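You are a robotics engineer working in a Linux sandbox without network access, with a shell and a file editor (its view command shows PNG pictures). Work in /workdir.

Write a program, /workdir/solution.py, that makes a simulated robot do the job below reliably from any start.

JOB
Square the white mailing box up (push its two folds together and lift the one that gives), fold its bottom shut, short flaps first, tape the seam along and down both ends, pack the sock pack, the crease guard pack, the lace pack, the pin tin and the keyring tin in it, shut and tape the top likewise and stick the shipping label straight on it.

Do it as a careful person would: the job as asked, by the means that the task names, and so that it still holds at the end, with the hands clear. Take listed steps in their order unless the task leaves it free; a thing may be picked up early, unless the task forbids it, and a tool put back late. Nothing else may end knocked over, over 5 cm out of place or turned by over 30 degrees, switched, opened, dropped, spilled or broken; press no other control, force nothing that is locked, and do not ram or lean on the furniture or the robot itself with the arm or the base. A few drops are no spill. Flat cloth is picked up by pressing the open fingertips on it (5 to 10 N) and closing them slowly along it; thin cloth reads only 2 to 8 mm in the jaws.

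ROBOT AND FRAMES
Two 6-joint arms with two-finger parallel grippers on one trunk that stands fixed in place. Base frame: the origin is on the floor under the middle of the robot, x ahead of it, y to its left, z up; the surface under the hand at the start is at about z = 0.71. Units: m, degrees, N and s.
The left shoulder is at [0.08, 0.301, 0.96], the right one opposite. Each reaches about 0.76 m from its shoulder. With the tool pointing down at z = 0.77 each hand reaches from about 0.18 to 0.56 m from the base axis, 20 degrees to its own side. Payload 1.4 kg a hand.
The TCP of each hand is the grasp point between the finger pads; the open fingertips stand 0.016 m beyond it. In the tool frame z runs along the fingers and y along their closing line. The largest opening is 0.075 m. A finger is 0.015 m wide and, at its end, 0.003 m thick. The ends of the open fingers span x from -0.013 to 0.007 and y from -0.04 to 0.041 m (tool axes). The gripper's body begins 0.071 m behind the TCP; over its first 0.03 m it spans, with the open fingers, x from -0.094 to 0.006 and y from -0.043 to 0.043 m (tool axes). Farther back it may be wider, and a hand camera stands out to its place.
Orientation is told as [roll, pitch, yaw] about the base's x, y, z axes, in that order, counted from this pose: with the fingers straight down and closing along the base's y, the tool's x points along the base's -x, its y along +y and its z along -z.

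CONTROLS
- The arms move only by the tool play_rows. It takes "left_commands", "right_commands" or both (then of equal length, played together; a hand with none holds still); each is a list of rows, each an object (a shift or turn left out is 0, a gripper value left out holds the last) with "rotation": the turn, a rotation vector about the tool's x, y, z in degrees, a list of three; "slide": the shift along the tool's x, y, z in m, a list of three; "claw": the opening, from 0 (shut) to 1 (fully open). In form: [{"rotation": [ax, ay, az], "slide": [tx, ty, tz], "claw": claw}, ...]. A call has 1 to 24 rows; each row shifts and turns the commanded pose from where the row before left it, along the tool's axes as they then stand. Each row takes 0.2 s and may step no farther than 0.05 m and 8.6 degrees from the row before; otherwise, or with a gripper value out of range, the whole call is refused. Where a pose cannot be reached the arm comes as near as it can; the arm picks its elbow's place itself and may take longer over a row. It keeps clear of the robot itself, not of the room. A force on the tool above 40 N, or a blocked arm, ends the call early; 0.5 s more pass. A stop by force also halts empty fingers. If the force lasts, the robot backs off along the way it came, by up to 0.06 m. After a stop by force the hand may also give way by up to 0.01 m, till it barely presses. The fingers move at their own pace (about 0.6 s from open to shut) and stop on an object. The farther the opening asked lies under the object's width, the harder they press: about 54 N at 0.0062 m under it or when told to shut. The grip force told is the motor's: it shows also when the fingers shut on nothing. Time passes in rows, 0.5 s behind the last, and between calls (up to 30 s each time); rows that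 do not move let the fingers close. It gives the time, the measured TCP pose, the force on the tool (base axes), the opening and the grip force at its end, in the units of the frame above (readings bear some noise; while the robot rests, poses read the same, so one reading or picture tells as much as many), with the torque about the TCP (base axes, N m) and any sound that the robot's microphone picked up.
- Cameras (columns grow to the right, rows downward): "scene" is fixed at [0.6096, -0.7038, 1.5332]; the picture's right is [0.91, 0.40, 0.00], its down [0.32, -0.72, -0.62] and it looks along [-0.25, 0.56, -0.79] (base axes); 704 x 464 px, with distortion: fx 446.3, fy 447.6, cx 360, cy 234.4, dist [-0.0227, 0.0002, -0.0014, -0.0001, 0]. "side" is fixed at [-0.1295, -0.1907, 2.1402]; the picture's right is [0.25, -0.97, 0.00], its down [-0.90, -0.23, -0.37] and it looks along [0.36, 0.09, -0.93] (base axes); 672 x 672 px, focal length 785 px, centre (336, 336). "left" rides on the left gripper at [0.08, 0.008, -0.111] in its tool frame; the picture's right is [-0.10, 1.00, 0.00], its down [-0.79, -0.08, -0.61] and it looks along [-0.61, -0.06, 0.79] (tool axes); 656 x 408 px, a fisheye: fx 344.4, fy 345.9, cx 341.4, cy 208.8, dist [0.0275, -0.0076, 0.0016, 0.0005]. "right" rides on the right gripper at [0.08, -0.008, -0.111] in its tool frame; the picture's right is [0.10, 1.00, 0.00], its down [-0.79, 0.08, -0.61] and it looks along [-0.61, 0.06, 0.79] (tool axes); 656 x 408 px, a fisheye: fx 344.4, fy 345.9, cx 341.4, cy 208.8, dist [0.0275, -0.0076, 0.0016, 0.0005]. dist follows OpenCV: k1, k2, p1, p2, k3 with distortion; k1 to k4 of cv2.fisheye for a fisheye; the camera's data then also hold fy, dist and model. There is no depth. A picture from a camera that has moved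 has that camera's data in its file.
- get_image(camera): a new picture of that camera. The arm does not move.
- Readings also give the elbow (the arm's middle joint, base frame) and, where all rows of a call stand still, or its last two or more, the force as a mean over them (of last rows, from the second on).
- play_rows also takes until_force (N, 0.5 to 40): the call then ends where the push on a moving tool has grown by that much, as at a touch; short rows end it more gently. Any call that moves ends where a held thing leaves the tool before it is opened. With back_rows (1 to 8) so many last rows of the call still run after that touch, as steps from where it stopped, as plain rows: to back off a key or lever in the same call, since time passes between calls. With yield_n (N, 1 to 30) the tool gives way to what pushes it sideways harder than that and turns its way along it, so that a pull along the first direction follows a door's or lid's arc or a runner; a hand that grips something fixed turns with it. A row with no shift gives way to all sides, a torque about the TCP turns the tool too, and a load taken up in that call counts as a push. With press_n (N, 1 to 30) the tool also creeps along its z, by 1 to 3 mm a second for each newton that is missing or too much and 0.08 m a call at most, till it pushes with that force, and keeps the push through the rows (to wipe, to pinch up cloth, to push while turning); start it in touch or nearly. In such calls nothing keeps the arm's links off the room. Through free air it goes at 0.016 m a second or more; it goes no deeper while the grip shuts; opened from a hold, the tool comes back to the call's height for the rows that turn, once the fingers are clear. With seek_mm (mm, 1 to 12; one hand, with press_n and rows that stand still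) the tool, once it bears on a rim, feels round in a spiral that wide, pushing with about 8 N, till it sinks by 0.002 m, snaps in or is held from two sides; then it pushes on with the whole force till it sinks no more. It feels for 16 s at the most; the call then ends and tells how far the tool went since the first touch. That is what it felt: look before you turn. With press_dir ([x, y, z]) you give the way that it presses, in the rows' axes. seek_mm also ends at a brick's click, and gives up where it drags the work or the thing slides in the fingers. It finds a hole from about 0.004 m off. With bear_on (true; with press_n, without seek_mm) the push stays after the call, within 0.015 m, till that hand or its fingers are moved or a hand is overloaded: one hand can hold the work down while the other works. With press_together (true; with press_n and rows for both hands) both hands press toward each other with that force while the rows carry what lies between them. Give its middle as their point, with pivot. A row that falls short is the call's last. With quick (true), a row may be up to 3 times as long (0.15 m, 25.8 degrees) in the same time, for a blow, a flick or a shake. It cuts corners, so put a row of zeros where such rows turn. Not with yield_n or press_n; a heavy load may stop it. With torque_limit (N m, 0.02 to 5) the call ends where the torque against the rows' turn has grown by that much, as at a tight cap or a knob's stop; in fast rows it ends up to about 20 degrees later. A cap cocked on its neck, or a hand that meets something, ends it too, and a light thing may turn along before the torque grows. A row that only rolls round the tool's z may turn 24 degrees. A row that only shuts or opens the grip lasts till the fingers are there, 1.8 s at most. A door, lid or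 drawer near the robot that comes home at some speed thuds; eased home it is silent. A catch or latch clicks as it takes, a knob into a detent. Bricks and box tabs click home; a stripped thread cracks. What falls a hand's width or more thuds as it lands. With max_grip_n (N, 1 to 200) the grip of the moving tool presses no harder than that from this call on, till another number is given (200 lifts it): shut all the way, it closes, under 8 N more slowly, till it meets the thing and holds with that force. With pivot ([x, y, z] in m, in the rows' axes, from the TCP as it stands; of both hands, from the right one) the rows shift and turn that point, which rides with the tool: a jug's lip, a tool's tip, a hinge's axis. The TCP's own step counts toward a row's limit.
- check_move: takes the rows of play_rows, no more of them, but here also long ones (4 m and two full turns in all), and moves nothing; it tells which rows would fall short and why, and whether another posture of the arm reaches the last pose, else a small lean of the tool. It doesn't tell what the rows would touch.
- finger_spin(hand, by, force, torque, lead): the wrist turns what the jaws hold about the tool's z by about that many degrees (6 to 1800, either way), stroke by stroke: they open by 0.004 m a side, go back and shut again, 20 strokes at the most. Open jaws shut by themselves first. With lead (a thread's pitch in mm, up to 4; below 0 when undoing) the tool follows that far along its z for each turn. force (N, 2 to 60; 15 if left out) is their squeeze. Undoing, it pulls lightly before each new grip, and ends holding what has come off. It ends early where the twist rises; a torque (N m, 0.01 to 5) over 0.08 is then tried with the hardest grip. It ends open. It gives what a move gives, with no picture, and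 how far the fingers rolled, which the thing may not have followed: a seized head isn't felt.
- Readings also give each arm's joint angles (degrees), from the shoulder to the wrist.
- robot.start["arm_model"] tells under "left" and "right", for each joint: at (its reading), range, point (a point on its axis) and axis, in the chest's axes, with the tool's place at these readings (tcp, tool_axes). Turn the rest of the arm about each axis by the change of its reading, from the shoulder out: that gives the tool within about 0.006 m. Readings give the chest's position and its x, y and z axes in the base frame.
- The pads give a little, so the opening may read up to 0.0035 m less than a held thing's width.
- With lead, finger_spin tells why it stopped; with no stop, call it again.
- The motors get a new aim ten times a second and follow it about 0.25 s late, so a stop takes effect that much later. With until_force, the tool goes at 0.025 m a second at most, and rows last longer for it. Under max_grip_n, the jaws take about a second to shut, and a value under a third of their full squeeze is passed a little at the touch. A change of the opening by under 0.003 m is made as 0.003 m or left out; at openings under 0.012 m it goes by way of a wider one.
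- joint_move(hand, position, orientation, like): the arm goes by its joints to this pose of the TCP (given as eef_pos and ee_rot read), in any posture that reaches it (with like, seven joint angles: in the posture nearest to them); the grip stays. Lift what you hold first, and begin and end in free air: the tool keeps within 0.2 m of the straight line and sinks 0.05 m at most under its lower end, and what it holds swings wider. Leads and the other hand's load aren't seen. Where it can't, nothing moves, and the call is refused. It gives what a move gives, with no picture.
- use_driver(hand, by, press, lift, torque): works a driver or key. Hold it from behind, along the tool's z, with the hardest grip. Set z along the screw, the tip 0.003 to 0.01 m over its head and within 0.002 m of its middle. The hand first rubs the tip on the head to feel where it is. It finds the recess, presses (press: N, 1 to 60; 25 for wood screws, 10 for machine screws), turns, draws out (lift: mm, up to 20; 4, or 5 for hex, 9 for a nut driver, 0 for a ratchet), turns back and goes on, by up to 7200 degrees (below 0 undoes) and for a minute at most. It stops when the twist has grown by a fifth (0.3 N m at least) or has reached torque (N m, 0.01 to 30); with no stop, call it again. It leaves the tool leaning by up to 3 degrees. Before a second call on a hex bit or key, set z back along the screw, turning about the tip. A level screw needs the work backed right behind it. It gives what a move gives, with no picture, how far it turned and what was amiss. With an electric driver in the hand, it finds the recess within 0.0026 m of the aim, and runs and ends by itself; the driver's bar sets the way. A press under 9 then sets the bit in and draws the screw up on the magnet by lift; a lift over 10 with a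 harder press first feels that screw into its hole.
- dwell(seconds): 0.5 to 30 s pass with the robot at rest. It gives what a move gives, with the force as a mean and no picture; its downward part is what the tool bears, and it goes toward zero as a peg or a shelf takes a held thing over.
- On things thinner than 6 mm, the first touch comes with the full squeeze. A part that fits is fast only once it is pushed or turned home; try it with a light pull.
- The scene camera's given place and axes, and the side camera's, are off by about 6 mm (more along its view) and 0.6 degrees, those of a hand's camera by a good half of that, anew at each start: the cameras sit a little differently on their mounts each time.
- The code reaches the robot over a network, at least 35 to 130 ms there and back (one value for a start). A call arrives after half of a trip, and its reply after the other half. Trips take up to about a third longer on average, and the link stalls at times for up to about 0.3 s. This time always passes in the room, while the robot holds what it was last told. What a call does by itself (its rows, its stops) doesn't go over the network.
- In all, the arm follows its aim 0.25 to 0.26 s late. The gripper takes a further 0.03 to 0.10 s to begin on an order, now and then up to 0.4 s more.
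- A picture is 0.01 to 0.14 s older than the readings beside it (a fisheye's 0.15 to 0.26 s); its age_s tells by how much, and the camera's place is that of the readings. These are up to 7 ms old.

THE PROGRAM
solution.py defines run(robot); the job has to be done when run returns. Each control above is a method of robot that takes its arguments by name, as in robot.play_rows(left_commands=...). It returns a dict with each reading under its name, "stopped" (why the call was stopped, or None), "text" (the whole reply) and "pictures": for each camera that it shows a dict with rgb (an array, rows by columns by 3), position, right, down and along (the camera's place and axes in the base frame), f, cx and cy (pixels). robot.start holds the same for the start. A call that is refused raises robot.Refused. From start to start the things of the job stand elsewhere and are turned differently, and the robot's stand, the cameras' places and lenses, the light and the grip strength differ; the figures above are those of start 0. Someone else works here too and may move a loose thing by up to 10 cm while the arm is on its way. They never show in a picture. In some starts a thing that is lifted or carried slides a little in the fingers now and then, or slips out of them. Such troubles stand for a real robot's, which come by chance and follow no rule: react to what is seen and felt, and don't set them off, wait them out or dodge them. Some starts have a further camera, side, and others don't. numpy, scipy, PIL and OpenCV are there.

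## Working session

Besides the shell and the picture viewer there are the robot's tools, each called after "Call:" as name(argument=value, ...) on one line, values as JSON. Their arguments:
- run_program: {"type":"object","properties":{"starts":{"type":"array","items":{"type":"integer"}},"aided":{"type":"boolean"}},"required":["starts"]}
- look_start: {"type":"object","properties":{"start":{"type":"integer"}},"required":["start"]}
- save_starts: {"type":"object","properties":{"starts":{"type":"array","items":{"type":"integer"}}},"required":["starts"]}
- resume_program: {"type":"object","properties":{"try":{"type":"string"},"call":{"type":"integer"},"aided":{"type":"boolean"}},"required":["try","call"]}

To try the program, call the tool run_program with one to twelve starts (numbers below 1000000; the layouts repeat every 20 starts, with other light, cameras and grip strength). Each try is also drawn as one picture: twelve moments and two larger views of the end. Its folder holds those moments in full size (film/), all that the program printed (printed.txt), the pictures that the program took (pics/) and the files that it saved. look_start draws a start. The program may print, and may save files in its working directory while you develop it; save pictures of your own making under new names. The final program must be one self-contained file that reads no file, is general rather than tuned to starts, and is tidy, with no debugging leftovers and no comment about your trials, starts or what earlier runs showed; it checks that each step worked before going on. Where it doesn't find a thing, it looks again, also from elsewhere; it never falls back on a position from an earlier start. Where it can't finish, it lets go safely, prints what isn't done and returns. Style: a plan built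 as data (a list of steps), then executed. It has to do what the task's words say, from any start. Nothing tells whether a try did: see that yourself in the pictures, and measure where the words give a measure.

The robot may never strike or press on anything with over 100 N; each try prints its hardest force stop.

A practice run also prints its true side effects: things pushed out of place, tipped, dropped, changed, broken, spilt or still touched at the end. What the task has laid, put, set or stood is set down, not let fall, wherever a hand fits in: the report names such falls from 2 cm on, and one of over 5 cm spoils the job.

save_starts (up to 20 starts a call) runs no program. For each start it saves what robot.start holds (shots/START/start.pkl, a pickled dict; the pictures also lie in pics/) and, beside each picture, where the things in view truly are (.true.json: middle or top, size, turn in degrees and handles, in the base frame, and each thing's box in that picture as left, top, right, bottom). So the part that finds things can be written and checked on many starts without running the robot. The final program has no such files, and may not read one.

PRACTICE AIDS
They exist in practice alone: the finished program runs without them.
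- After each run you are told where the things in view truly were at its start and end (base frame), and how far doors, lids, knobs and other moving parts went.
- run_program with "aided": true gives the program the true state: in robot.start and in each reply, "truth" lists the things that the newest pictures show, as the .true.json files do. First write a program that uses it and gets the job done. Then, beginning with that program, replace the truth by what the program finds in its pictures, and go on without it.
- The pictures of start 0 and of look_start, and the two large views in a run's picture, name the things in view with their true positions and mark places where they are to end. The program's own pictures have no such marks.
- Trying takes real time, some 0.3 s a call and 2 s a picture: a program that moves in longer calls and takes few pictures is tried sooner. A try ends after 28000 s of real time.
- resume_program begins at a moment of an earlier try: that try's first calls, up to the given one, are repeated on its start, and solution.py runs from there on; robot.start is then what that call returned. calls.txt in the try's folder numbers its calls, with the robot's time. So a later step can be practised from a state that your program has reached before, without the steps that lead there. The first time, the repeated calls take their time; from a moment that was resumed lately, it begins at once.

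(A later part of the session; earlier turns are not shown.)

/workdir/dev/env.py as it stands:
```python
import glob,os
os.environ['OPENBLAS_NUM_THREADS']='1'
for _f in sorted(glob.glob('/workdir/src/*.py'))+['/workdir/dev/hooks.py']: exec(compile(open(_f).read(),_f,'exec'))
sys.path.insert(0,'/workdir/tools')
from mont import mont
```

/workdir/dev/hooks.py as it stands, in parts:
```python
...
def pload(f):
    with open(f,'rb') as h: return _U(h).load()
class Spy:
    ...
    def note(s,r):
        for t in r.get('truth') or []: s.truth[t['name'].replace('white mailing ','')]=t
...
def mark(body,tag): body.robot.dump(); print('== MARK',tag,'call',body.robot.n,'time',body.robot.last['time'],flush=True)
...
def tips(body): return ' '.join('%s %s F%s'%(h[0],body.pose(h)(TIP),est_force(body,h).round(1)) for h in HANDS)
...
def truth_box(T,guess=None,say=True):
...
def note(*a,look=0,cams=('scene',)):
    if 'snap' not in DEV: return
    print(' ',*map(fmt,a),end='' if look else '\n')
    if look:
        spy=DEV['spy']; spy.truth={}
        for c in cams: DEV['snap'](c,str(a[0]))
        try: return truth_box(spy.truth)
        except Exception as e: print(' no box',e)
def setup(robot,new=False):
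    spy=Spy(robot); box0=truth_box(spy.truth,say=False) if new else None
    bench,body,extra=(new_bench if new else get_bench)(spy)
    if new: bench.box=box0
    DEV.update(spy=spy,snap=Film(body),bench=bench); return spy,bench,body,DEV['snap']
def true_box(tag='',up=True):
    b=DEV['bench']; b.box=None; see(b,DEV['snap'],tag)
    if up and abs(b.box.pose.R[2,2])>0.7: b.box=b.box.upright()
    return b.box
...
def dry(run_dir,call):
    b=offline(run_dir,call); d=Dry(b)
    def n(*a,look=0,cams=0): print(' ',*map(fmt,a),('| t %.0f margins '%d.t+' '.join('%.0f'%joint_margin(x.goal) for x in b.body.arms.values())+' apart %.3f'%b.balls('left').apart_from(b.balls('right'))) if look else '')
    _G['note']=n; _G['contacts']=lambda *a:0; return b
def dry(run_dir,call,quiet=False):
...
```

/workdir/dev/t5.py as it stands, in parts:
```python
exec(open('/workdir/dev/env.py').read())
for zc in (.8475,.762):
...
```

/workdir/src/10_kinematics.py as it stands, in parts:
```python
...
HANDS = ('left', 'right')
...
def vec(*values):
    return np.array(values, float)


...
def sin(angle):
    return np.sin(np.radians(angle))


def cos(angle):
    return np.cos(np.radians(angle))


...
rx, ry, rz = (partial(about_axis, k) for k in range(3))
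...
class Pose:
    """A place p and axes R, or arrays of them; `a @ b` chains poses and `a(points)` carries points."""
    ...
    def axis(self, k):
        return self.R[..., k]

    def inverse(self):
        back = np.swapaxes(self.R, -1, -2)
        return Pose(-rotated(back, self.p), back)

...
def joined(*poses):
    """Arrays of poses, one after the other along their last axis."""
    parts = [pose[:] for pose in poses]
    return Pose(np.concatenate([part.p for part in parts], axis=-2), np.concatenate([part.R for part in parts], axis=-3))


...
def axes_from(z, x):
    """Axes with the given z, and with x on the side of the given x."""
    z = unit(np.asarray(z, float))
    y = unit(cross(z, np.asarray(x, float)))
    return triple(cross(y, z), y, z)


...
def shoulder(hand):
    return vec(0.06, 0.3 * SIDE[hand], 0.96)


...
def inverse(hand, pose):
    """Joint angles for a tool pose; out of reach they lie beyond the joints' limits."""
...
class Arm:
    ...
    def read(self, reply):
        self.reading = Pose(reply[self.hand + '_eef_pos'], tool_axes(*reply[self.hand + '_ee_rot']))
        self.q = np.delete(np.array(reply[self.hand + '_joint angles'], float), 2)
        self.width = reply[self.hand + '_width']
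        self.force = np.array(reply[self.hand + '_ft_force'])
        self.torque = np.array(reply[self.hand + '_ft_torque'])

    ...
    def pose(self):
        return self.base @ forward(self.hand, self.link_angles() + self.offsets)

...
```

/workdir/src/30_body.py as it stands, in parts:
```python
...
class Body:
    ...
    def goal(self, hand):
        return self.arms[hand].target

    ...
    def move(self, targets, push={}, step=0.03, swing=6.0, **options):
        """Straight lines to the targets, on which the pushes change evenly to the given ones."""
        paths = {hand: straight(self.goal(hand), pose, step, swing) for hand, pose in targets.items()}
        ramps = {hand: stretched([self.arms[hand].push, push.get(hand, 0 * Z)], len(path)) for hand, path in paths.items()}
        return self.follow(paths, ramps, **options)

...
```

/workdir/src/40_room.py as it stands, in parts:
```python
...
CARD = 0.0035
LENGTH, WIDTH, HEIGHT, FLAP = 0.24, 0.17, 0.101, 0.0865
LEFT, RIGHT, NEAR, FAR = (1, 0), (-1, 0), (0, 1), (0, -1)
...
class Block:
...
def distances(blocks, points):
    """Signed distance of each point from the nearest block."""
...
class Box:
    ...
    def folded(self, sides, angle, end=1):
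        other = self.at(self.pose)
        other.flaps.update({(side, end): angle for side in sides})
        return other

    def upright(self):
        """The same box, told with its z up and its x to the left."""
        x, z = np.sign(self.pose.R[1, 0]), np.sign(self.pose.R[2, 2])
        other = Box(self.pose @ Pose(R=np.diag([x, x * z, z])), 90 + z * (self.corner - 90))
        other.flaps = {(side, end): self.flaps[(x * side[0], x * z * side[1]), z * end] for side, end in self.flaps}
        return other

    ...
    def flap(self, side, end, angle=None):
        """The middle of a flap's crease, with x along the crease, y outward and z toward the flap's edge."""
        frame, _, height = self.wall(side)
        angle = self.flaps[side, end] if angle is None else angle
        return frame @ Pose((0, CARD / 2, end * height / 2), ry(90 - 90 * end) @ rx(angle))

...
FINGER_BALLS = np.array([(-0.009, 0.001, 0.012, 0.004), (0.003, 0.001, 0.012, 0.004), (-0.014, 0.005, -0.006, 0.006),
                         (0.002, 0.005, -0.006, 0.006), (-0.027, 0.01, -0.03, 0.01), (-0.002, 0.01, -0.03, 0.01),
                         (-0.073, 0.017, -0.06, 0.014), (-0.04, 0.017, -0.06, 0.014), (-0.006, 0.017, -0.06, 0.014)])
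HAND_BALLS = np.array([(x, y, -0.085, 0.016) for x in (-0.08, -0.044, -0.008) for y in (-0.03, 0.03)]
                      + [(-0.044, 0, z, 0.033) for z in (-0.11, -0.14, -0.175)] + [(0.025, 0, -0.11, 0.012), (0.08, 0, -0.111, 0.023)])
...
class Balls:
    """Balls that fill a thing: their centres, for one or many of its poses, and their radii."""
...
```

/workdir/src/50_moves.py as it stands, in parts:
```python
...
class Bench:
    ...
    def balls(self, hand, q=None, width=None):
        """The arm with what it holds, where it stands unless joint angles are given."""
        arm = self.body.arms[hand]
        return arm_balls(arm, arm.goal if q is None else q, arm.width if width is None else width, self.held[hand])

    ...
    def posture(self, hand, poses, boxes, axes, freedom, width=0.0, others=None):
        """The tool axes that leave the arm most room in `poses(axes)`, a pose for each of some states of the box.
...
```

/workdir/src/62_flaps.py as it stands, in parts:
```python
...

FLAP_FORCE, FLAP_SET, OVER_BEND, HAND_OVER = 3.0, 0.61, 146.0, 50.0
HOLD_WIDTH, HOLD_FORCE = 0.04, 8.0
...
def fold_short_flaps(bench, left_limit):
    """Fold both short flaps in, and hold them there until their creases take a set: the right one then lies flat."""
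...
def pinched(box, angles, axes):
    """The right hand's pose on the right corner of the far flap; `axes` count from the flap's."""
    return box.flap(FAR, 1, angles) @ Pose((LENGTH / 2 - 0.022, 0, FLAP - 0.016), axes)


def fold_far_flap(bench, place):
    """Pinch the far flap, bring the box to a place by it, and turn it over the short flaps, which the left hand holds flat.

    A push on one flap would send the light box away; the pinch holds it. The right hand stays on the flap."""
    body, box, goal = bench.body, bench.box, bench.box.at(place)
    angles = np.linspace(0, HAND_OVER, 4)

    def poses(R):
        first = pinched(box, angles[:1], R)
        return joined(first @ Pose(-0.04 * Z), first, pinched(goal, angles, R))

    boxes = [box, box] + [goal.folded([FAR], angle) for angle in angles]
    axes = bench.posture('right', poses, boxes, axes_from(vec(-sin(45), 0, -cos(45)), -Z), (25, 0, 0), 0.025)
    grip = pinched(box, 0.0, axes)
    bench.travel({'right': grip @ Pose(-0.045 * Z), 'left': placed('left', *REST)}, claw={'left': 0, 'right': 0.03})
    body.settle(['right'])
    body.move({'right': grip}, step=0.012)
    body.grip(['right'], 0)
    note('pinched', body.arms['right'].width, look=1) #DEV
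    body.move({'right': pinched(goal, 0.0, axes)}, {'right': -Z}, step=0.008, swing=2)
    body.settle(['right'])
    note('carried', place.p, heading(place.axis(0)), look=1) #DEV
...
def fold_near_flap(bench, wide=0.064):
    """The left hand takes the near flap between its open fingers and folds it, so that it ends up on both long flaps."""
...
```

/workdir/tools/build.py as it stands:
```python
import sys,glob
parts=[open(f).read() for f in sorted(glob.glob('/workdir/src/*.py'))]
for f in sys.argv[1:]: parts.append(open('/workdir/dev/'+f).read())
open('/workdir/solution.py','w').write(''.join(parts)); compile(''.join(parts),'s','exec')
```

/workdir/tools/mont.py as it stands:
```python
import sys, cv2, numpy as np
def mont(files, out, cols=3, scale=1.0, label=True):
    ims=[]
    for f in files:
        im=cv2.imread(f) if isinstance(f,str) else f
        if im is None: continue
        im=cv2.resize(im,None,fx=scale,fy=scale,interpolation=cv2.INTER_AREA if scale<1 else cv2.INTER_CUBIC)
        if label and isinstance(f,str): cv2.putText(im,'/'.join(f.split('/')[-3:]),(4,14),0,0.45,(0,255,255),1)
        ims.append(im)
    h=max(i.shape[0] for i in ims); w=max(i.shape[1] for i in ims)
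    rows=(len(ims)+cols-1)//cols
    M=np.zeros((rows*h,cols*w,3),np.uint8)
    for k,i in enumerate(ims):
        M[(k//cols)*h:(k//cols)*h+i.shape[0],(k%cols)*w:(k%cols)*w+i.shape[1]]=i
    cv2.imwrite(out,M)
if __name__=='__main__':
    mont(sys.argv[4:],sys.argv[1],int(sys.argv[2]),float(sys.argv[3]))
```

View /workdir/view/a.png

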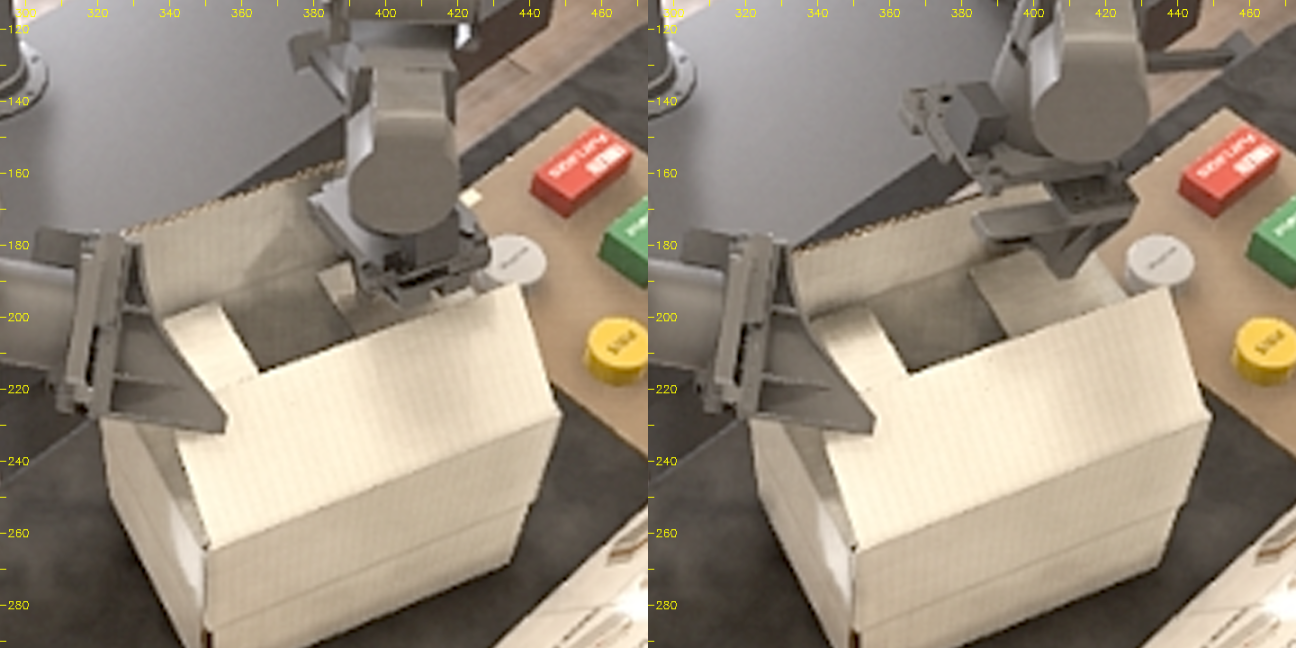

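```bash
cd /workdir && cat > dev/c1.py <<'EOF'
exec(open('/workdir/dev/env.py').read())
V=pload('runs/049_start40/views.pkl')
v=V[10]; box=truth_box(v.truth).upright()
print({k:t.get('now') for k,t in v.truth.items() if 'flap' in k})
for h in HANDS:
    P=v.hands[h]; w=0.003 if h=='right' else 0.064
    f=np.repeat(FINGER_BALLS+(0,w/2,0,0),2,axis=0); f[::2,1]*=-1; B=np.vstack([f,HAND_BALLS]); balls=Balls(P(B[:,:3]),B[:,3])
    for a in (12,20,30,40,50):
        blk=Block(box.flap(NEAR,1,a)@Pose(FLAP/2*Z),(LENGTH,CARD,FLAP)); d=distances([blk],balls.centres)-balls.radii
        print(h,a,d.min().round(4),B[d.argmin()])
    print(h,[box.flap(NEAR,1).inverse()(P((-0.003,y,0.016))) for y in(-w/2,w/2)])
EOF
python3 dev/c1.py
```

```text
   box [ 0.348 -0.031  0.846] u [ 0.33  0.95 -0.  ] w [ 0. -0. -1.] yaw 70.9 corner 88.9 fit mm 0.9/9 B:88,90,12,51 T:0,-0,0,0
{'box right bottom flap': 90.0, 'box front bottom flap': 12.1, 'box left bottom flap': 88.3, 'box back bottom flap': 51.0, 'box right top flap': -0.0}
left 12 -0.0035 [ 0.003 -0.033  0.012  0.004]
left 20 0.0044 [ 0.003 -0.033  0.012  0.004]
left 30 0.014 [ 0.003 -0.033  0.012  0.004]
left 40 0.0168 [-0.009  0.033  0.012  0.004]
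left 50 0.0042 [0.003 0.033 0.012 0.004]
left [array([0.062, 0.001, 0.055]), array([ 0.064, -0.062,  0.066])]
right 12 0.0006 [-0.073  0.019 -0.06   0.014]
right 20 -0.0048 [-0.073  0.019 -0.06   0.014]
right 30 0.0024 [-0.073  0.019 -0.06   0.014]
right 40 -0.0015 [-0.04   0.019 -0.06   0.014]
right 50 0.0039 [-0.027  0.011 -0.03   0.01 ]
right [array([-0.081, -0.109,  0.068]), array([-0.081, -0.108,  0.065])]
```

```bash
cd /workdir && python3 - <<'EOF'
import re
p='src/62_flaps.py'; s=open(p).read()
s=s.replace("""    angles = np.linspace(0, HAND_OVER, 4)

    def poses(R):
        first = pinched(box, angles[:1], R)
        return joined(first @ Pose(-0.04 * Z), first, pinched(goal, angles, R))

    boxes = [box, box] + [goal.folded([FAR], angle) for angle in angles]
    axes = bench.posture('right', poses, boxes, axes_from(vec(-sin(45), 0, -cos(45)), -Z), (25, 0, 0), 0.025)
""","""    far, near = HAND_OVER * np.array([(0, 0.5, 1, 1, 1, 1), (0, 0, 0.2, 0.4, 0.7, 1)])

    def poses(R):
        first = pinched(box, far[:1], R)
        return joined(first @ Pose(-0.04 * Z), first, pinched(goal, far, R))

    boxes = [box, box] + [goal.folded([FAR], a).folded([NEAR], b) for a, b in zip(far, near)]
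    axes = bench.posture('right', poses, boxes, axes_from(vec(-sin(70), 0, -cos(70)), -Z), (25, 0, 0), 0.01)
""")
open(p,'w').write(s)
EOF
cat > dev/t4.py <<'EOF'
exec(open('/workdir/dev/env.py').read())
for z in (0.846,0.762):
  for x,y,hd in ((0.34,-0.03,72),(0.31,-0.1,66),(0.41,0.05,73)):
    b=dry('runs/040_start40',95); b.box=b.box.upright(); b.box.pose=Pose((x,y,z),rz(90)); print(z,x,y)
    try: fold_short_flaps(b,146); fold_far_flap(b,Pose(b.box.pose.p,rz(hd))); note('far',look=1); fold_near_flap(b); note('near',look=1)
    except Failed as e: print('FAILED',e)
EOF
cat dev/env.py; python3 dev/t4.py | grep -v swept
```

```text
import glob,os
os.environ['OPENBLAS_NUM_THREADS']='1'
for _f in sorted(glob.glob('/workdir/src/*.py'))+['/workdir/dev/hooks.py']: exec(compile(open(_f).read(),_f,'exec'))
sys.path.insert(0,'/workdir/tools')
from mont import mont
0.846 0.34 -0.03
  posture right [-4.  0.  0.] 0.2439 
  pinched 0 | t 33 jl 12 rooml 113 jr 11 roomr 133 apart 35
  carried [ 0.34  -0.03   0.846] 72 | t 36 jr 12 roomr 131 apart 516
  turned [ 0.382 -0.6    0.335] | t 45 jr 3 roomr 101 apart 100
  far | t 46 jl 24 rooml 93 apart 113
  let go | t 58 jl 20 rooml 101 jr 1 roomr 97 apart 116
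  near | t 61 jl 19 rooml 103 apart 162
0.846 0.31 -0.1
  posture right [1. 0. 0.] -0.5576 
FAILED the right hand cannot reach where it has to go
0.846 0.41 0.05
  posture right [-5.  0.  0.] 0.5423 
  pinched 0 | t 33 jl 12 rooml 140 jr 11 roomr 91 apart 35
  carried [0.41  0.05  0.846] 73 | t 36 jr 16 roomr 97 apart 458
  turned [ 0.591 -0.793  0.417] | t 46 jr 24 roomr 115 apart 99
  far | t 47 jl 25 rooml 134 apart 112
  let go | t 59 jl 15 rooml 140 jr 13 roomr 113 apart 115
  near | t 63 jl 13 rooml 136 apart 162
0.762 0.34 -0.03
  posture right [2. 0. 0.] -0.6554 
  pinched 0 | t 33 jl 12 rooml 70 jr 17 roomr 65 apart 34
  carried [ 0.34  -0.03   0.762] 72 | t 36 jr 18 roomr 62 apart 515
FAILED the right hand cannot reach where it has to go
0.762 0.31 -0.1
  posture right [15.  0.  0.] -1.374 
FAILED the right hand finds no posture for its work
0.762 0.41 0.05
  posture right [-4.  0.  0.] 0.302 
  pinched 0 | t 33 jl 12 rooml 56 jr 13 roomr 47 apart 34
  carried [0.41  0.05  0.762] 73 | t 36 jr 17 roomr 54 apart 483
  turned [ 0.671 -0.746  0.382] | t 46 jr 4 roomr 51 apart 99
  far | t 47 jl 42 rooml 118 apart 112
  let go | t 59 jl 33 rooml 127 jr -0 roomr 38 apart 115
  near | t 62 jl 31 rooml 91 apart 162
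```

```bash
cd /workdir && cat > dev/x17.py <<'EOF'
def run(robot):
    spy,bench,body,snap=setup(robot); true_box('short')
    fold_far_flap(bench,Pose(bench.box.pose.p+(0.01,0.01,0),rz(72))); mark(body,'far')
    fold_near_flap(bench); note('near',tips(body),look=1,cams=('scene','side')); mark(body,'near')
EOF
python3 tools/build.py hooks.py x17.py; sed -n 100,111p runs/049_start40/calls.txt
```

```text
100 180.1 s play_rows
101 181.3 s play_rows
102 184.1 s play_rows
103 187.4 s play_rows
104 187.5 s get_image
105 187.6 s get_image
106 200.3 s dwell
107 202.5 s play_rows
108 203.4 s play_rows
109 203.5 s get_image
110 203.7 s get_image
111 209.2 s play_rows
```

Call:
resume_program(try="049_start40", call=108, aided=true)

```text
start 40: the program crashed; ended at 246 s after 25 calls; force stops 0; side effects: prize carton back bottom is still touched; prize carton front bottom is still touched; picture: runs/050_start40/film.png
truly, at the start (base frame, m): white mailing box middle [0.335, 0.035, 0.712], turned -90.0 degrees; sock pack middle [0.445, 0.37, 0.735], turned -90.0 degrees; white mailing box inside top [0.29, 0.035, 0.798], turned -90.0 degrees; crease guard pack middle [0.35, 0.375, 0.733], turned -90.0 degrees; lace pack middle [0.26, 0.38, 0.729], turned -90.0 degrees; pin tin middle [0.405, 0.25, 0.729], turned -90.0 degrees; keyring tin middle [0.29, 0.255, 0.727], turned -90.0 degrees; shipping label middle [0.37, -0.512, 0.791], turned -90.0 degrees; white mailing box front bottom flap middle [0.241, 0.035, 0.712], turned to 0.0 degrees (shut 90.0, open 0.0); white mailing box left bottom flap middle [0.245, 0.07, 0.719], turned to 0.0 degrees (shut 90.0, open 0.0); white mailing box left wall middle [0.335, 0.07, 0.719], turned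 to 2.0 degrees (shut 90.0, open 0.0); white mailing box back bottom flap middle [0.241, -0.135, 0.722], turned to 0.0 degrees (shut 90.0, open 0.0); white mailing box back wall middle [0.335, -0.135, 0.722], turned to 178.0 degrees (shut 90.0, open 0.0); white mailing box right bottom flap middle [0.245, -0.17, 0.715], turned to -0.0 degrees (shut 90.0, open 0.0); white mailing box right wall middle [0.335, -0.17, 0.715], turned to 2.0 degrees (shut 90.0, open 0.0); white mailing box front top flap middle [0.429, 0.035, 0.712], turned to 0.0 degrees (shut 90.0, open 0.0)
truly, at the end (base frame, m): white mailing box middle [0.274, 0.007, 0.846], turned -109.0 degrees; sock pack middle [0.445, 0.37, 0.735], turned -90.0 degrees; white mailing box inside top [0.356, -0.021, 0.891], turned -109.0 degrees; crease guard pack middle [0.35, 0.375, 0.733], turned -90.0 degrees; lace pack middle [0.26, 0.38, 0.729], turned -90.0 degrees; pin tin middle [0.405, 0.25, 0.729], turned -90.0 degrees; keyring tin middle [0.29, 0.255, 0.727], turned -90.0 degrees; shipping label middle [0.37, -0.512, 0.791], turned -90.0 degrees; white mailing box right bottom flap middle [0.33, -0.095, 0.893], turned to 89.9 degrees (shut 90.0, open 0.0); white mailing box front bottom flap middle [0.283, 0.004, 0.939], turned to 12.9 degrees (shut 90.0, open 0.0); white mailing box left bottom flap middle [0.382, 0.054, 0.895], turned to 87.8 degrees (shut 90.0, open 0.0); white mailing box right wall middle [0.317, -0.136, 0.846], turned to 90.5 degrees (shut 90.0, open 0.0); white mailing box back bottom flap middle [0.407, -0.037, 0.924], turned to 51.3 degrees (shut 90.0, open 0.0); white mailing box left wall middle [0.396, 0.095, 0.846], turned to 90.5 degrees (shut 90.0, open 0.0); white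 mailing box back wall middle [0.439, -0.048, 0.846], turned to 89.5 degrees (shut 90.0, open 0.0); white mailing box right top flap middle [0.317, -0.136, 0.757], turned to -0.0 degrees (shut 90.0, open 0.0)
truly, parts that move: white mailing box front bottom flap turns from 90 (shut) to 0 (open) degrees: 0 at the start, 0 to 12.9 on the way, 12.9 at the end; white mailing box left bottom flap turns from 90 (shut) to 0 (open) degrees: 0 at the start, 0 to 142.3 on the way, 87.8 at the end; white mailing box left wall turns from 90 (shut) to 0 (open) degrees: 2 at the start, 2 to 90.6 on the way, 90.5 at the end; white mailing box back bottom flap turns from 90 (shut) to 0 (open) degrees: 0 at the start, -0.3 to 51.3 on the way, 51.3 at the end; white mailing box back wall turns from 90 (shut) to 0 (open) degrees: 178 at the start, 89.4 to 178 on the way, 89.5 at the end; white mailing box right bottom flap turns from 90 (shut) to 0 (open) degrees: -0 at the start, -0 to 148.1 on the way, 89.9 at the end; white mailing box right wall turns from 90 (shut) to 0 (open) degrees: 2 at the start, 2 to 90.6 on the way, 90.5 at the end; white mailing box front top flap turns from 90 (shut) to 0 (open) degrees: 0 at the start, 0 to 0.5 on the way, 0.3 at the end
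== RESUMED 114
  short   box [ 0.34  -0.03   0.846] u [ 0.04  1.   -0.  ] w [ 0. -0. -1.] yaw 87.7 corner 89.6 fit mm 0.8/9 B:86,90,0,0 T:0,-0,0,0
  posture right [-5.  0.  0.] 0.4176
  pinched 0.0027   box [ 0.341 -0.03   0.846] u [ 0.04  1.   -0.  ] w [ 0. -0. -1.] yaw 87.4 corner 89.7 fit mm 0.9/9 B:86,90,0,-0 T:0,-0,0,1
  carried [ 0.35  -0.02   0.846] 72   box [ 0.357 -0.02   0.846] u [ 0.32  0.95 -0.  ] w [-0. -0. -1.] yaw 71.3 corner 89.5 fit mm 0.8/9 B:86,90,0,1 T:0,-0,0,1
  swept left 97 [ 4.143 -0.276  5.15 ]   box [ 0.356 -0.02   0.846] u [0.32 0.95 0.  ] w [-0.  0. -1.] yaw 71.3 corner 89.5 fit mm 0.5/9 B:92,90,0,1 T:0,0,0,0
  turned [ 0.882 -0.441  0.902]   box [ 0.356 -0.02   0.846] u [ 0.32  0.95 -0.  ] w [-0. -0. -1.] yaw 71.4 corner 89.5 fit mm 0.6/9 B:92,90,0,51 T:0,0,0,0
== MARK far call 135 time 234.3
  swept left 50 [-27.255   8.747   5.841]   box [ 0.356 -0.021  0.846] u [ 0.32  0.95 -0.  ] w [ 0. -0. -1.] yaw 71.1 corner 89.5 fit mm 0.8/9 B:88,90,13,51 T:0,-0,0,0
Traceback (most recent call last):
  File "solution.py", line 1449, in run
    fold_near_flap(bench); note('near',tips(body),look=1,cams=('scene','side')); mark(body,'near')
    ~~~~~~~~~~~~~~^^^^^^^
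  File "solution.py", line 1239, in fold_near_flap
    sweep_flaps(body, {'left': sweep}, between([0], [HAND_OVER], 5), holder='right')
    ~~~~~~~~~~~^^^^^^^^^^^^^^^^^^^^^^^^^^^^^^^^^^^^^^^^^^^^^^^^^^^^^^^^^^^^^^^^^^^^^
  File "solution.py", line 1172, in sweep_flaps
    raise Failed('a flap is jammed')
<run_path>.Failed: a flap is jammed
```

```bash
cd /workdir && sed -i 's/049_start40/050_start40/; s/V\[10\]/V[-1]/' dev/c1.py && python3 dev/c1.py; grep -h "swept\|jam\|B:" runs/043_start40/printed.txt | cut -c1-200 | tail -20
```

```text
   box [ 0.356 -0.021  0.846] u [ 0.32  0.95 -0.  ] w [ 0. -0. -1.] yaw 71.1 corner 89.5 fit mm 0.8/9 B:88,90,13,51 T:0,-0,0,0
{'box right bottom flap': 89.9, 'box front bottom flap': 12.9, 'box left bottom flap': 87.8, 'box back bottom flap': 51.3, 'box right top flap': -0.0}
left 12 -0.005 [ 0.003 -0.033  0.012  0.004]
left 20 0.0032 [ 0.003 -0.033  0.012  0.004]
left 30 0.0132 [ 0.003 -0.033  0.012  0.004]
left 40 0.0178 [-0.009  0.033  0.012  0.004]
left 50 0.0063 [0.003 0.033 0.012 0.004]
left [array([0.062, 0.   , 0.057]), array([ 0.063, -0.063,  0.07 ])]
right 12 0.0113 [-0.073  0.019 -0.06   0.014]
right 20 0.0055 [-0.073  0.019 -0.06   0.014]
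right 30 0.0066 [-0.073  0.019 -0.06   0.014]
right 40 0.013 [-0.04   0.019 -0.06   0.014]
right 50 0.0052 [-0.027  0.011 -0.03   0.01 ]
right [array([-0.082, -0.104,  0.07 ]), array([-0.082, -0.103,  0.068])]
  free   box [ 0.339 -0.03   0.846] u [0.04 1.   0.  ] w [ 0.  0. -1.] yaw 87.8 corner 89.6 fit mm 0.4/4 B:0,-0,0,0 T:0,-0,0,0
  fold 35.5   box [ 0.339 -0.03   0.846] u [0.04 1.   0.  ] w [-0.  0. -1.] yaw 87.8 corner 89.8 fit mm 0.7/9 B:19,20,0,0 T:0,-0,0,0
  fold 71   box [ 0.34  -0.03   0.846] u [ 0.04  1.   -0.  ] w [ 0. -0. -1.] yaw 87.7 corner 89.8 fit mm 1.4/9 B:62,64,0,0 T:0,-0,0,0
  fold 106.5   box [ 0.342 -0.03   0.846] u [ 0.04  1.   -0.  ] w [ 0. -0. -1.] yaw 87.7 corner 89.8 fit mm 2.1/9 B:104,107,0,0 T:0,-0,0,0
  fold 142   box [ 0.342 -0.03   0.846] u [ 0.04  1.   -0.  ] w [-0. -0. -1.] yaw 87.9 corner 89.9 fit mm 2.8/9 B:136,138,0,0 T:0,-0,0,0
  held l [0.34  0.04  0.848] F[ 0.5  1.7 -2.9] r [ 0.334 -0.1    0.849] F[ 0.6 -1.  -4.6]   box [ 0.342 -0.03   0.846] u [ 0.04  1.   -0.  ] w [-0. -0. -1.] yaw 87.9 corner 89.9 fit mm 2.7/9 B:140,141
  short   box [ 0.341 -0.03   0.846] u [0.04 1.   0.  ] w [ 0.  0. -1.] yaw 87.9 corner 89.9 fit mm 1.6/9 B:85,86,0,0 T:0,-0,0,0
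  fold 22.5   box [ 0.344 -0.028  0.846] u [-0.  1.  0.] w [-0.  0. -1.] yaw 90.2 corner 91.8 fit mm 1.7/9 B:85,86,8,9 T:0,0,0,0
  fold 45   box [ 0.348 -0.028  0.846] u [0. 1. 0.] w [-0.  0. -1.] yaw 89.9 corner 91.1 fit mm 1.6/9 B:85,86,20,17 T:0,0,-2,0
  fold 67.5   box [ 0.345 -0.028  0.846] u [0.01 1.   0.  ] w [ 0.  0. -1.] yaw 89.4 corner 90.5 fit mm 1.5/9 B:88,88,60,24 T:0,0,0,0
  fold 90   box [ 0.341 -0.028  0.846] u [0.01 1.   0.  ] w [ 0.  0. -1.] yaw 89.4 corner 90.5 fit mm 1.7/9 B:90,90,90,27 T:0,0,3,0
  held l [ 0.415 -0.036  0.932] F[-5.9 -1.9 -7.5] r [ 0.308 -0.023  0.905] F[ 5.3  2.  -8.3]   box [ 0.34  -0.028  0.846] u [0.01 1.   0.  ] w [ 0.  0. -1.] yaw 89.6 corner 90.6 fit mm 1.7/9 B:90,90,9
  long   box [ 0.285 -0.025  0.846] u [-0.14  0.99  0.  ] w [ 0.  0. -1.] yaw 98.1 corner 90.6 fit mm 1.5/9 B:88,87,53,13 T:0,-0,2,0
  end   box [ 0.285 -0.025  0.846] u [-0.14  0.99  0.  ] w [-0.  0. -1.] yaw 98.0 corner 90.6 fit mm 1.1/4 B:88,87,53,13 T:0,-0,2,0
```

```bash
cd /workdir && tail -4 runs/050_start40/calls.txt && cat > dev/x19.py <<'EOF'
def run(robot):
    spy,bench,body,snap=setup(robot); box=bench.box
    note('jam',tips(body),body.arms['left'].force,look=1,cams=('left','right','side','scene'))
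    n=-box.pose.axis(1)
    for f in (5,7,9,11):
        body.move({h:body.goal(h) for h in HANDS},{'left':f*n,'right':-f*n},rest=3)
        note('f',f,tips(body),look=1)
EOF
python3 tools/build.py hooks.py x19.py
```

```text
130 241.2 s play_rows
131 242.4 s play_rows
132 245.9 s play_rows
133 246.0 s get_image
```

Call:
resume_program(try="050_start40", call=132, aided=true)

```text
start 40: the program ran to its end; ended at 253 s after 12 calls; force stops 0; side effects: prize carton back bottom is still touched; picture: runs/051_start40/film.png
truly, at the start (base frame, m): white mailing box middle [0.335, 0.035, 0.712], turned -90.0 degrees; sock pack middle [0.445, 0.37, 0.735], turned -90.0 degrees; white mailing box inside top [0.29, 0.035, 0.798], turned -90.0 degrees; crease guard pack middle [0.35, 0.375, 0.733], turned -90.0 degrees; lace pack middle [0.26, 0.38, 0.729], turned -90.0 degrees; pin tin middle [0.405, 0.25, 0.729], turned -90.0 degrees; keyring tin middle [0.29, 0.255, 0.727], turned -90.0 degrees; shipping label middle [0.37, -0.512, 0.791], turned -90.0 degrees; white mailing box front bottom flap middle [0.241, 0.035, 0.712], turned to 0.0 degrees (shut 90.0, open 0.0); white mailing box left bottom flap middle [0.245, 0.07, 0.719], turned to 0.0 degrees (shut 90.0, open 0.0); white mailing box left wall middle [0.335, 0.07, 0.719], turned to 2.0 degrees (shut 90.0, open 0.0); white mailing box back bottom flap middle [0.241, -0.135, 0.722], turned to 0.0 degrees (shut 90.0, open 0.0); white mailing box back wall middle [0.335, -0.135, 0.722], turned to 178.0 degrees (shut 90.0, open 0.0); white mailing box right bottom flap middle [0.245, -0.17, 0.715], turned to -0.0 degrees (shut 90.0, open 0.0); white mailing box right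 wall middle [0.335, -0.17, 0.715], turned to 2.0 degrees (shut 90.0, open 0.0); white mailing box front top flap middle [0.429, 0.035, 0.712], turned to 0.0 degrees (shut 90.0, open 0.0)
truly, at the end (base frame, m): white mailing box middle [0.166, 0.025, 0.846], turned -89.0 degrees; sock pack middle [0.445, 0.37, 0.735], turned -90.0 degrees; white mailing box inside top [0.252, 0.026, 0.891], turned -89.0 degrees; crease guard pack middle [0.35, 0.375, 0.733], turned -90.0 degrees; lace pack middle [0.26, 0.38, 0.729], turned -90.0 degrees; pin tin middle [0.405, 0.25, 0.729], turned -90.0 degrees; keyring tin middle [0.29, 0.255, 0.727], turned -90.0 degrees; shipping label middle [0.37, -0.512, 0.791], turned -90.0 degrees; white mailing box right bottom flap middle [0.255, -0.054, 0.893], turned to 89.7 degrees (shut 90.0, open 0.0); white mailing box back bottom flap middle [0.307, 0.023, 0.926], turned to 48.8 degrees (shut 90.0, open 0.0); white mailing box right wall middle [0.255, -0.098, 0.846], turned to 88.6 degrees (shut 90.0, open 0.0); white mailing box front bottom flap middle [0.182, 0.025, 0.937], turned to 21.7 degrees (shut 90.0, open 0.0); white mailing box back wall middle [0.339, 0.024, 0.846], turned to 91.4 degrees (shut 90.0, open 0.0); white mailing box left bottom flap middle [0.25, 0.103, 0.896], turned to 86.6 degrees (shut 90.0, open 0.0); white mailing box right top flap middle [0.254, -0.098, 0.757], turned to -0.0 degrees (shut 90.0, open 0.0); white mailing box back top flap middle [0.34, 0.024, 0.753], turned to -0.2 degrees (shut 90.0, open 0.0)
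truly, parts that move: white mailing box front bottom flap turns from 90 (shut) to 0 (open) degrees: 0 at the start, 0 to 29.2 on the way, 21.7 at the end; white mailing box left bottom flap turns from 90 (shut) to 0 (open) degrees: 0 at the start, 0 to 92.3 on the way, 86.6 at the end; white mailing box left wall turns from 90 (shut) to 0 (open) degrees: 2 at the start, 2 to 91.9 on the way, 91.9 at the end; white mailing box back bottom flap turns from 90 (shut) to 0 (open) degrees: 0 at the start, -0.3 to 52.9 on the way, 48.8 at the end; white mailing box back wall turns from 90 (shut) to 0 (open) degrees: 178 at the start, 88.2 to 178 on the way, 91.4 at the end; white mailing box right bottom flap turns from 90 (shut) to 0 (open) degrees: -0 at the start, -0 to 90.1 on the way, 89.7 at the end; white mailing box right wall turns from 90 (shut) to 0 (open) degrees: 2 at the start, 2 to 91.9 on the way, 88.6 at the end; white mailing box front top flap turns from 90 (shut) to 0 (open) degrees: 0 at the start, 0 to 0.5 on the way, 0.3 at the end
== RESUMED 138
  jam l [0.337 0.052 0.951] F[ 5.  -1.3 -3.9] r [ 0.358 -0.108  0.941] F[-5.   1.5 -0.8] [-8.9  3.7  3.6]   box [ 0.356 -0.021  0.846] u [ 0.32  0.95 -0.  ] w [ 0. -0. -1.] yaw 71.1 corner 89.5 fit mm 0.8/9 B:88,90,13,51 T:0,-0,0,0
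  f 5 l [0.341 0.05  0.951] F[ 8.  -2.6 -1.5] r [ 0.359 -0.11   0.941] F[-11.7   1.8   0.2]   box [ 0.359 -0.022  0.846] u [ 0.35  0.94 -0.  ] w [ 0. -0. -1.] yaw 69.5 corner 88.6 fit mm 0.8/9 B:88,90,14,52 T:0,-0,0,0
  f 7 l [0.35  0.049 0.95 ] F[ 8.8 -3.2 -0.9] r [ 0.359 -0.11   0.941] F[-16.2   1.7   0.9]   box [ 0.361 -0.022  0.846] u [ 0.37  0.93 -0.  ] w [ 0. -0. -1.] yaw 68.1 corner 88.4 fit mm 1.0/9 B:89,90,21,52 T:0,-0,0,0
  f 9 l [0.359 0.046 0.951] F[ 9.4 -3.4 -0.3] r [ 0.359 -0.11   0.941] F[-19.4   2.5   1.3]   box [ 0.362 -0.022  0.848] u [ 0.39  0.92 -0.  ] w [-0.02  0.01 -1.  ] yaw 66.8 corner 88.2 fit mm 0.8/9 B:89,90,29,53 T:0,-0,0,0
  f 11 l [0.433 0.013 0.978] F[0.7 0.1 0. ] r [ 0.292 -0.064  0.944] F[-3.3  0.8 -4.9]   box [0.253 0.024 0.846] u [-0.02  1.   -0.  ] w [ 0. -0. -1.] yaw 91.0 corner 91.4 fit mm 0.8/9 B:87,90,22,49 T:0,-0,0,-0
```

```bash
cd /workdir && G=0.8 tools/v 2 0.95 0 1 2 3
```

```text
8
```

View /workdir/view/a.png

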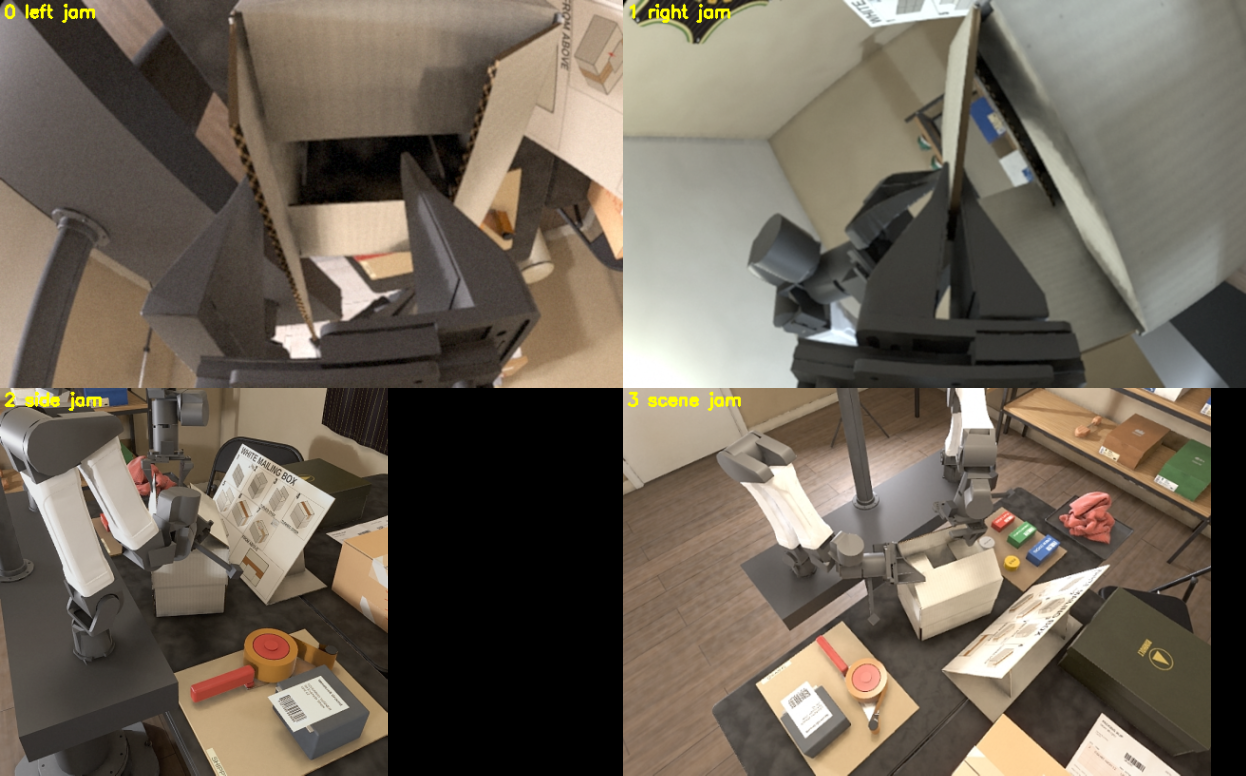

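```bash
cd /workdir
sed -i 's/OVER_BEND, HAND_OVER = 3.0, 0.61, 146.0/OVER_BEND, HAND_OVER = 3.0, 0.61, 154.0/' src/62_flaps.py && cat > dev/x17.py <<'EOF'
def run(robot):
    spy,bench,body,snap=setup(robot); true_box('free')
    fold_short_flaps(bench,154); true_box('short'); mark(body,'short')
    fold_far_flap(bench,Pose(bench.box.pose.p+(0.0,0.01,0),rz(72))); mark(body,'far')
    fold_near_flap(bench); note('near',tips(body),look=1,cams=('scene','side','left')); mark(body,'near')
EOF
python3 tools/build.py hooks.py x17.py
```

```text
(no output)
```

Call:
resume_program(try="040_start40", call=95, aided=true)

```text
start 40: the program crashed; ended at 246 s after 38 calls; force stops 0; side effects: prize carton back bottom is still touched; prize carton front bottom is still touched; picture: runs/052_start40/film.png
truly, at the start (base frame, m): white mailing box middle [0.335, 0.035, 0.712], turned -90.0 degrees; sock pack middle [0.445, 0.37, 0.735], turned -90.0 degrees; white mailing box inside top [0.29, 0.035, 0.798], turned -90.0 degrees; crease guard pack middle [0.35, 0.375, 0.733], turned -90.0 degrees; lace pack middle [0.26, 0.38, 0.729], turned -90.0 degrees; pin tin middle [0.405, 0.25, 0.729], turned -90.0 degrees; keyring tin middle [0.29, 0.255, 0.727], turned -90.0 degrees; shipping label middle [0.37, -0.512, 0.791], turned -90.0 degrees; white mailing box front bottom flap middle [0.241, 0.035, 0.712], turned to 0.0 degrees (shut 90.0, open 0.0); white mailing box left bottom flap middle [0.245, 0.07, 0.719], turned to 0.0 degrees (shut 90.0, open 0.0); white mailing box left wall middle [0.335, 0.07, 0.719], turned to 2.0 degrees (shut 90.0, open 0.0); white mailing box back bottom flap middle [0.241, -0.135, 0.722], turned to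 0.0 degrees (shut 90.0, open 0.0); white mailing box back wall middle [0.335, -0.135, 0.722], turned to 178.0 degrees (shut 90.0, open 0.0); white mailing box right bottom flap middle [0.245, -0.17, 0.715], turned to -0.0 degrees (shut 90.0, open 0.0); white mailing box right wall middle [0.335, -0.17, 0.715], turned to 2.0 degrees (shut 90.0, open 0.0); white mailing box front top flap middle [0.429, 0.035, 0.712], turned to 0.0 degrees (shut 90.0, open 0.0)
truly, at the end (base frame, m): white mailing box middle [0.265, 0.004, 0.846], turned -110.0 degrees; sock pack middle [0.445, 0.37, 0.735], turned -90.0 degrees; white mailing box inside top [0.346, -0.025, 0.891], turned -110.0 degrees; crease guard pack middle [0.35, 0.375, 0.733], turned -90.0 degrees; lace pack middle [0.26, 0.38, 0.729], turned -90.0 degrees; pin tin middle [0.405, 0.25, 0.729], turned -90.0 degrees; keyring tin middle [0.29, 0.255, 0.727], turned -90.0 degrees; shipping label middle [0.37, -0.512, 0.791], turned -90.0 degrees; white mailing box right bottom flap middle [0.319, -0.097, 0.893], turned to 90.4 degrees (shut 90.0, open 0.0); white mailing box front bottom flap middle [0.273, 0.001, 0.939], turned to 12.0 degrees (shut 90.0, open 0.0); white mailing box left bottom flap middle [0.375, 0.051, 0.892], turned to 91.1 degrees (shut 90.0, open 0.0); white mailing box back bottom flap middle [0.398, -0.039, 0.925], turned to 50.6 degrees (shut 90.0, open 0.0); white mailing box right wall middle [0.306, -0.138, 0.846], turned to 91.6 degrees (shut 90.0, open 0.0); white mailing box left wall middle [0.389, 0.092, 0.846], turned to 91.6 degrees (shut 90.0, open 0.0); white mailing box back wall middle [0.43, -0.05, 0.846], turned to 88.4 degrees (shut 90.0, open 0.0); white mailing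 box right top flap middle [0.306, -0.138, 0.757], turned to -0.0 degrees (shut 90.0, open 0.0)
truly, parts that move: white mailing box front bottom flap turns from 90 (shut) to 0 (open) degrees: 0 at the start, 0 to 12 on the way, 12 at the end; white mailing box left bottom flap turns from 90 (shut) to 0 (open) degrees: 0 at the start, 0 to 149.6 on the way, 91.1 at the end; white mailing box left wall turns from 90 (shut) to 0 (open) degrees: 2 at the start, 2 to 91.6 on the way, 91.6 at the end; white mailing box back bottom flap turns from 90 (shut) to 0 (open) degrees: 0 at the start, -0.1 to 50.6 on the way, 50.6 at the end; white mailing box back wall turns from 90 (shut) to 0 (open) degrees: 178 at the start, 88.4 to 178 on the way, 88.4 at the end; white mailing box right bottom flap turns from 90 (shut) to 0 (open) degrees: -0 at the start, -0 to 149.5 on the way, 90.4 at the end; white mailing box right wall turns from 90 (shut) to 0 (open) degrees: 2 at the start, 2 to 91.6 on the way, 91.6 at the end; white mailing box front top flap turns from 90 (shut) to 0 (open) degrees: 0 at the start, -0.4 to 0 on the way, -0.4 at the end
== RESUMED 99
  free   box [ 0.339 -0.03   0.846] u [ 0.04  1.   -0.  ] w [ 0. -0. -1.] yaw 87.8 corner 89.6 fit mm 0.3/4 B:0,-0,0,0 T:0,0,0,0
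  swept left 154 [ 0.045 -3.034  4.531]   box [ 0.34  -0.03   0.846] u [ 0.04  1.   -0.  ] w [-0. -0. -1.] yaw 87.9 corner 89.7 fit mm 0.9/10 B:149,149,0,0 T:0,-0,0,0
  swept right 154 [0.112 3.117 3.521]   box [ 0.34  -0.03   0.846] u [ 0.04  1.   -0.  ] w [-0.  0. -1.] yaw 87.9 corner 89.7 fit mm 0.9/10 B:149,149,0,0 T:0,-0,0,0
  short   box [ 0.34  -0.031  0.846] u [ 0.04  1.   -0.  ] w [-0. -0. -1.] yaw 87.9 corner 89.7 fit mm 0.8/9 B:91,90,0,0 T:0,-0,0,0
== MARK short call 114 time 204.0
  posture right [-4.  0.  0.] 0.2746
  pinched 0.0027   box [ 0.342 -0.03   0.846] u [ 0.03  1.   -0.  ] w [ 0. -0. -1.] yaw 88.0 corner 89.9 fit mm 0.9/9 B:91,90,0,-0 T:0,-0,0,1
  carried [ 0.34  -0.021  0.846] 72   box [ 0.342 -0.021  0.847] u [ 0.32  0.95 -0.  ] w [-0. -0. -1.] yaw 71.6 corner 89.7 fit mm 0.5/9 B:91,90,0,0 T:0,-0,0,1
  swept left 97 [ 1.345 -1.804  3.94 ]   box [ 0.342 -0.021  0.846] u [ 0.32  0.95 -0.  ] w [-0. -0. -1.] yaw 71.6 corner 89.6 fit mm 0.7/9 B:92,90,0,0 T:0,0,-0,0
  turned [ 2.226 -0.503  0.893]   box [ 0.343 -0.02   0.846] u [0.31 0.95 0.  ] w [-0.  0. -1.] yaw 71.7 corner 89.1 fit mm 0.6/9 B:93,90,0,50 T:0,0,-0,0
== MARK far call 132 time 233.2
  swept left 50 [-26.809   8.09    3.304]   box [ 0.347 -0.023  0.846] u [ 0.34  0.94 -0.  ] w [ 0. -0. -1.] yaw 70.2 corner 88.4 fit mm 0.7/9 B:91,90,12,51 T:0,-0,0,0
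Traceback (most recent call last):
  File "solution.py", line 1450, in run
    fold_near_flap(bench); note('near',tips(body),look=1,cams=('scene','side','left')); mark(body,'near')
    ~~~~~~~~~~~~~~^^^^^^^
  File "solution.py", line 1239, in fold_near_flap
    sweep_flaps(body, {'left': sweep}, between([0], [HAND_OVER], 5), holder='right')
    ~~~~~~~~~~~^^^^^^^^^^^^^^^^^^^^^^^^^^^^^^^^^^^^^^^^^^^^^^^^^^^^^^^^^^^^^^^^^^^^^
  File "solution.py", line 1172, in sweep_flaps
    raise Failed('a flap is jammed')
<run_path>.Failed: a flap is jammed
```

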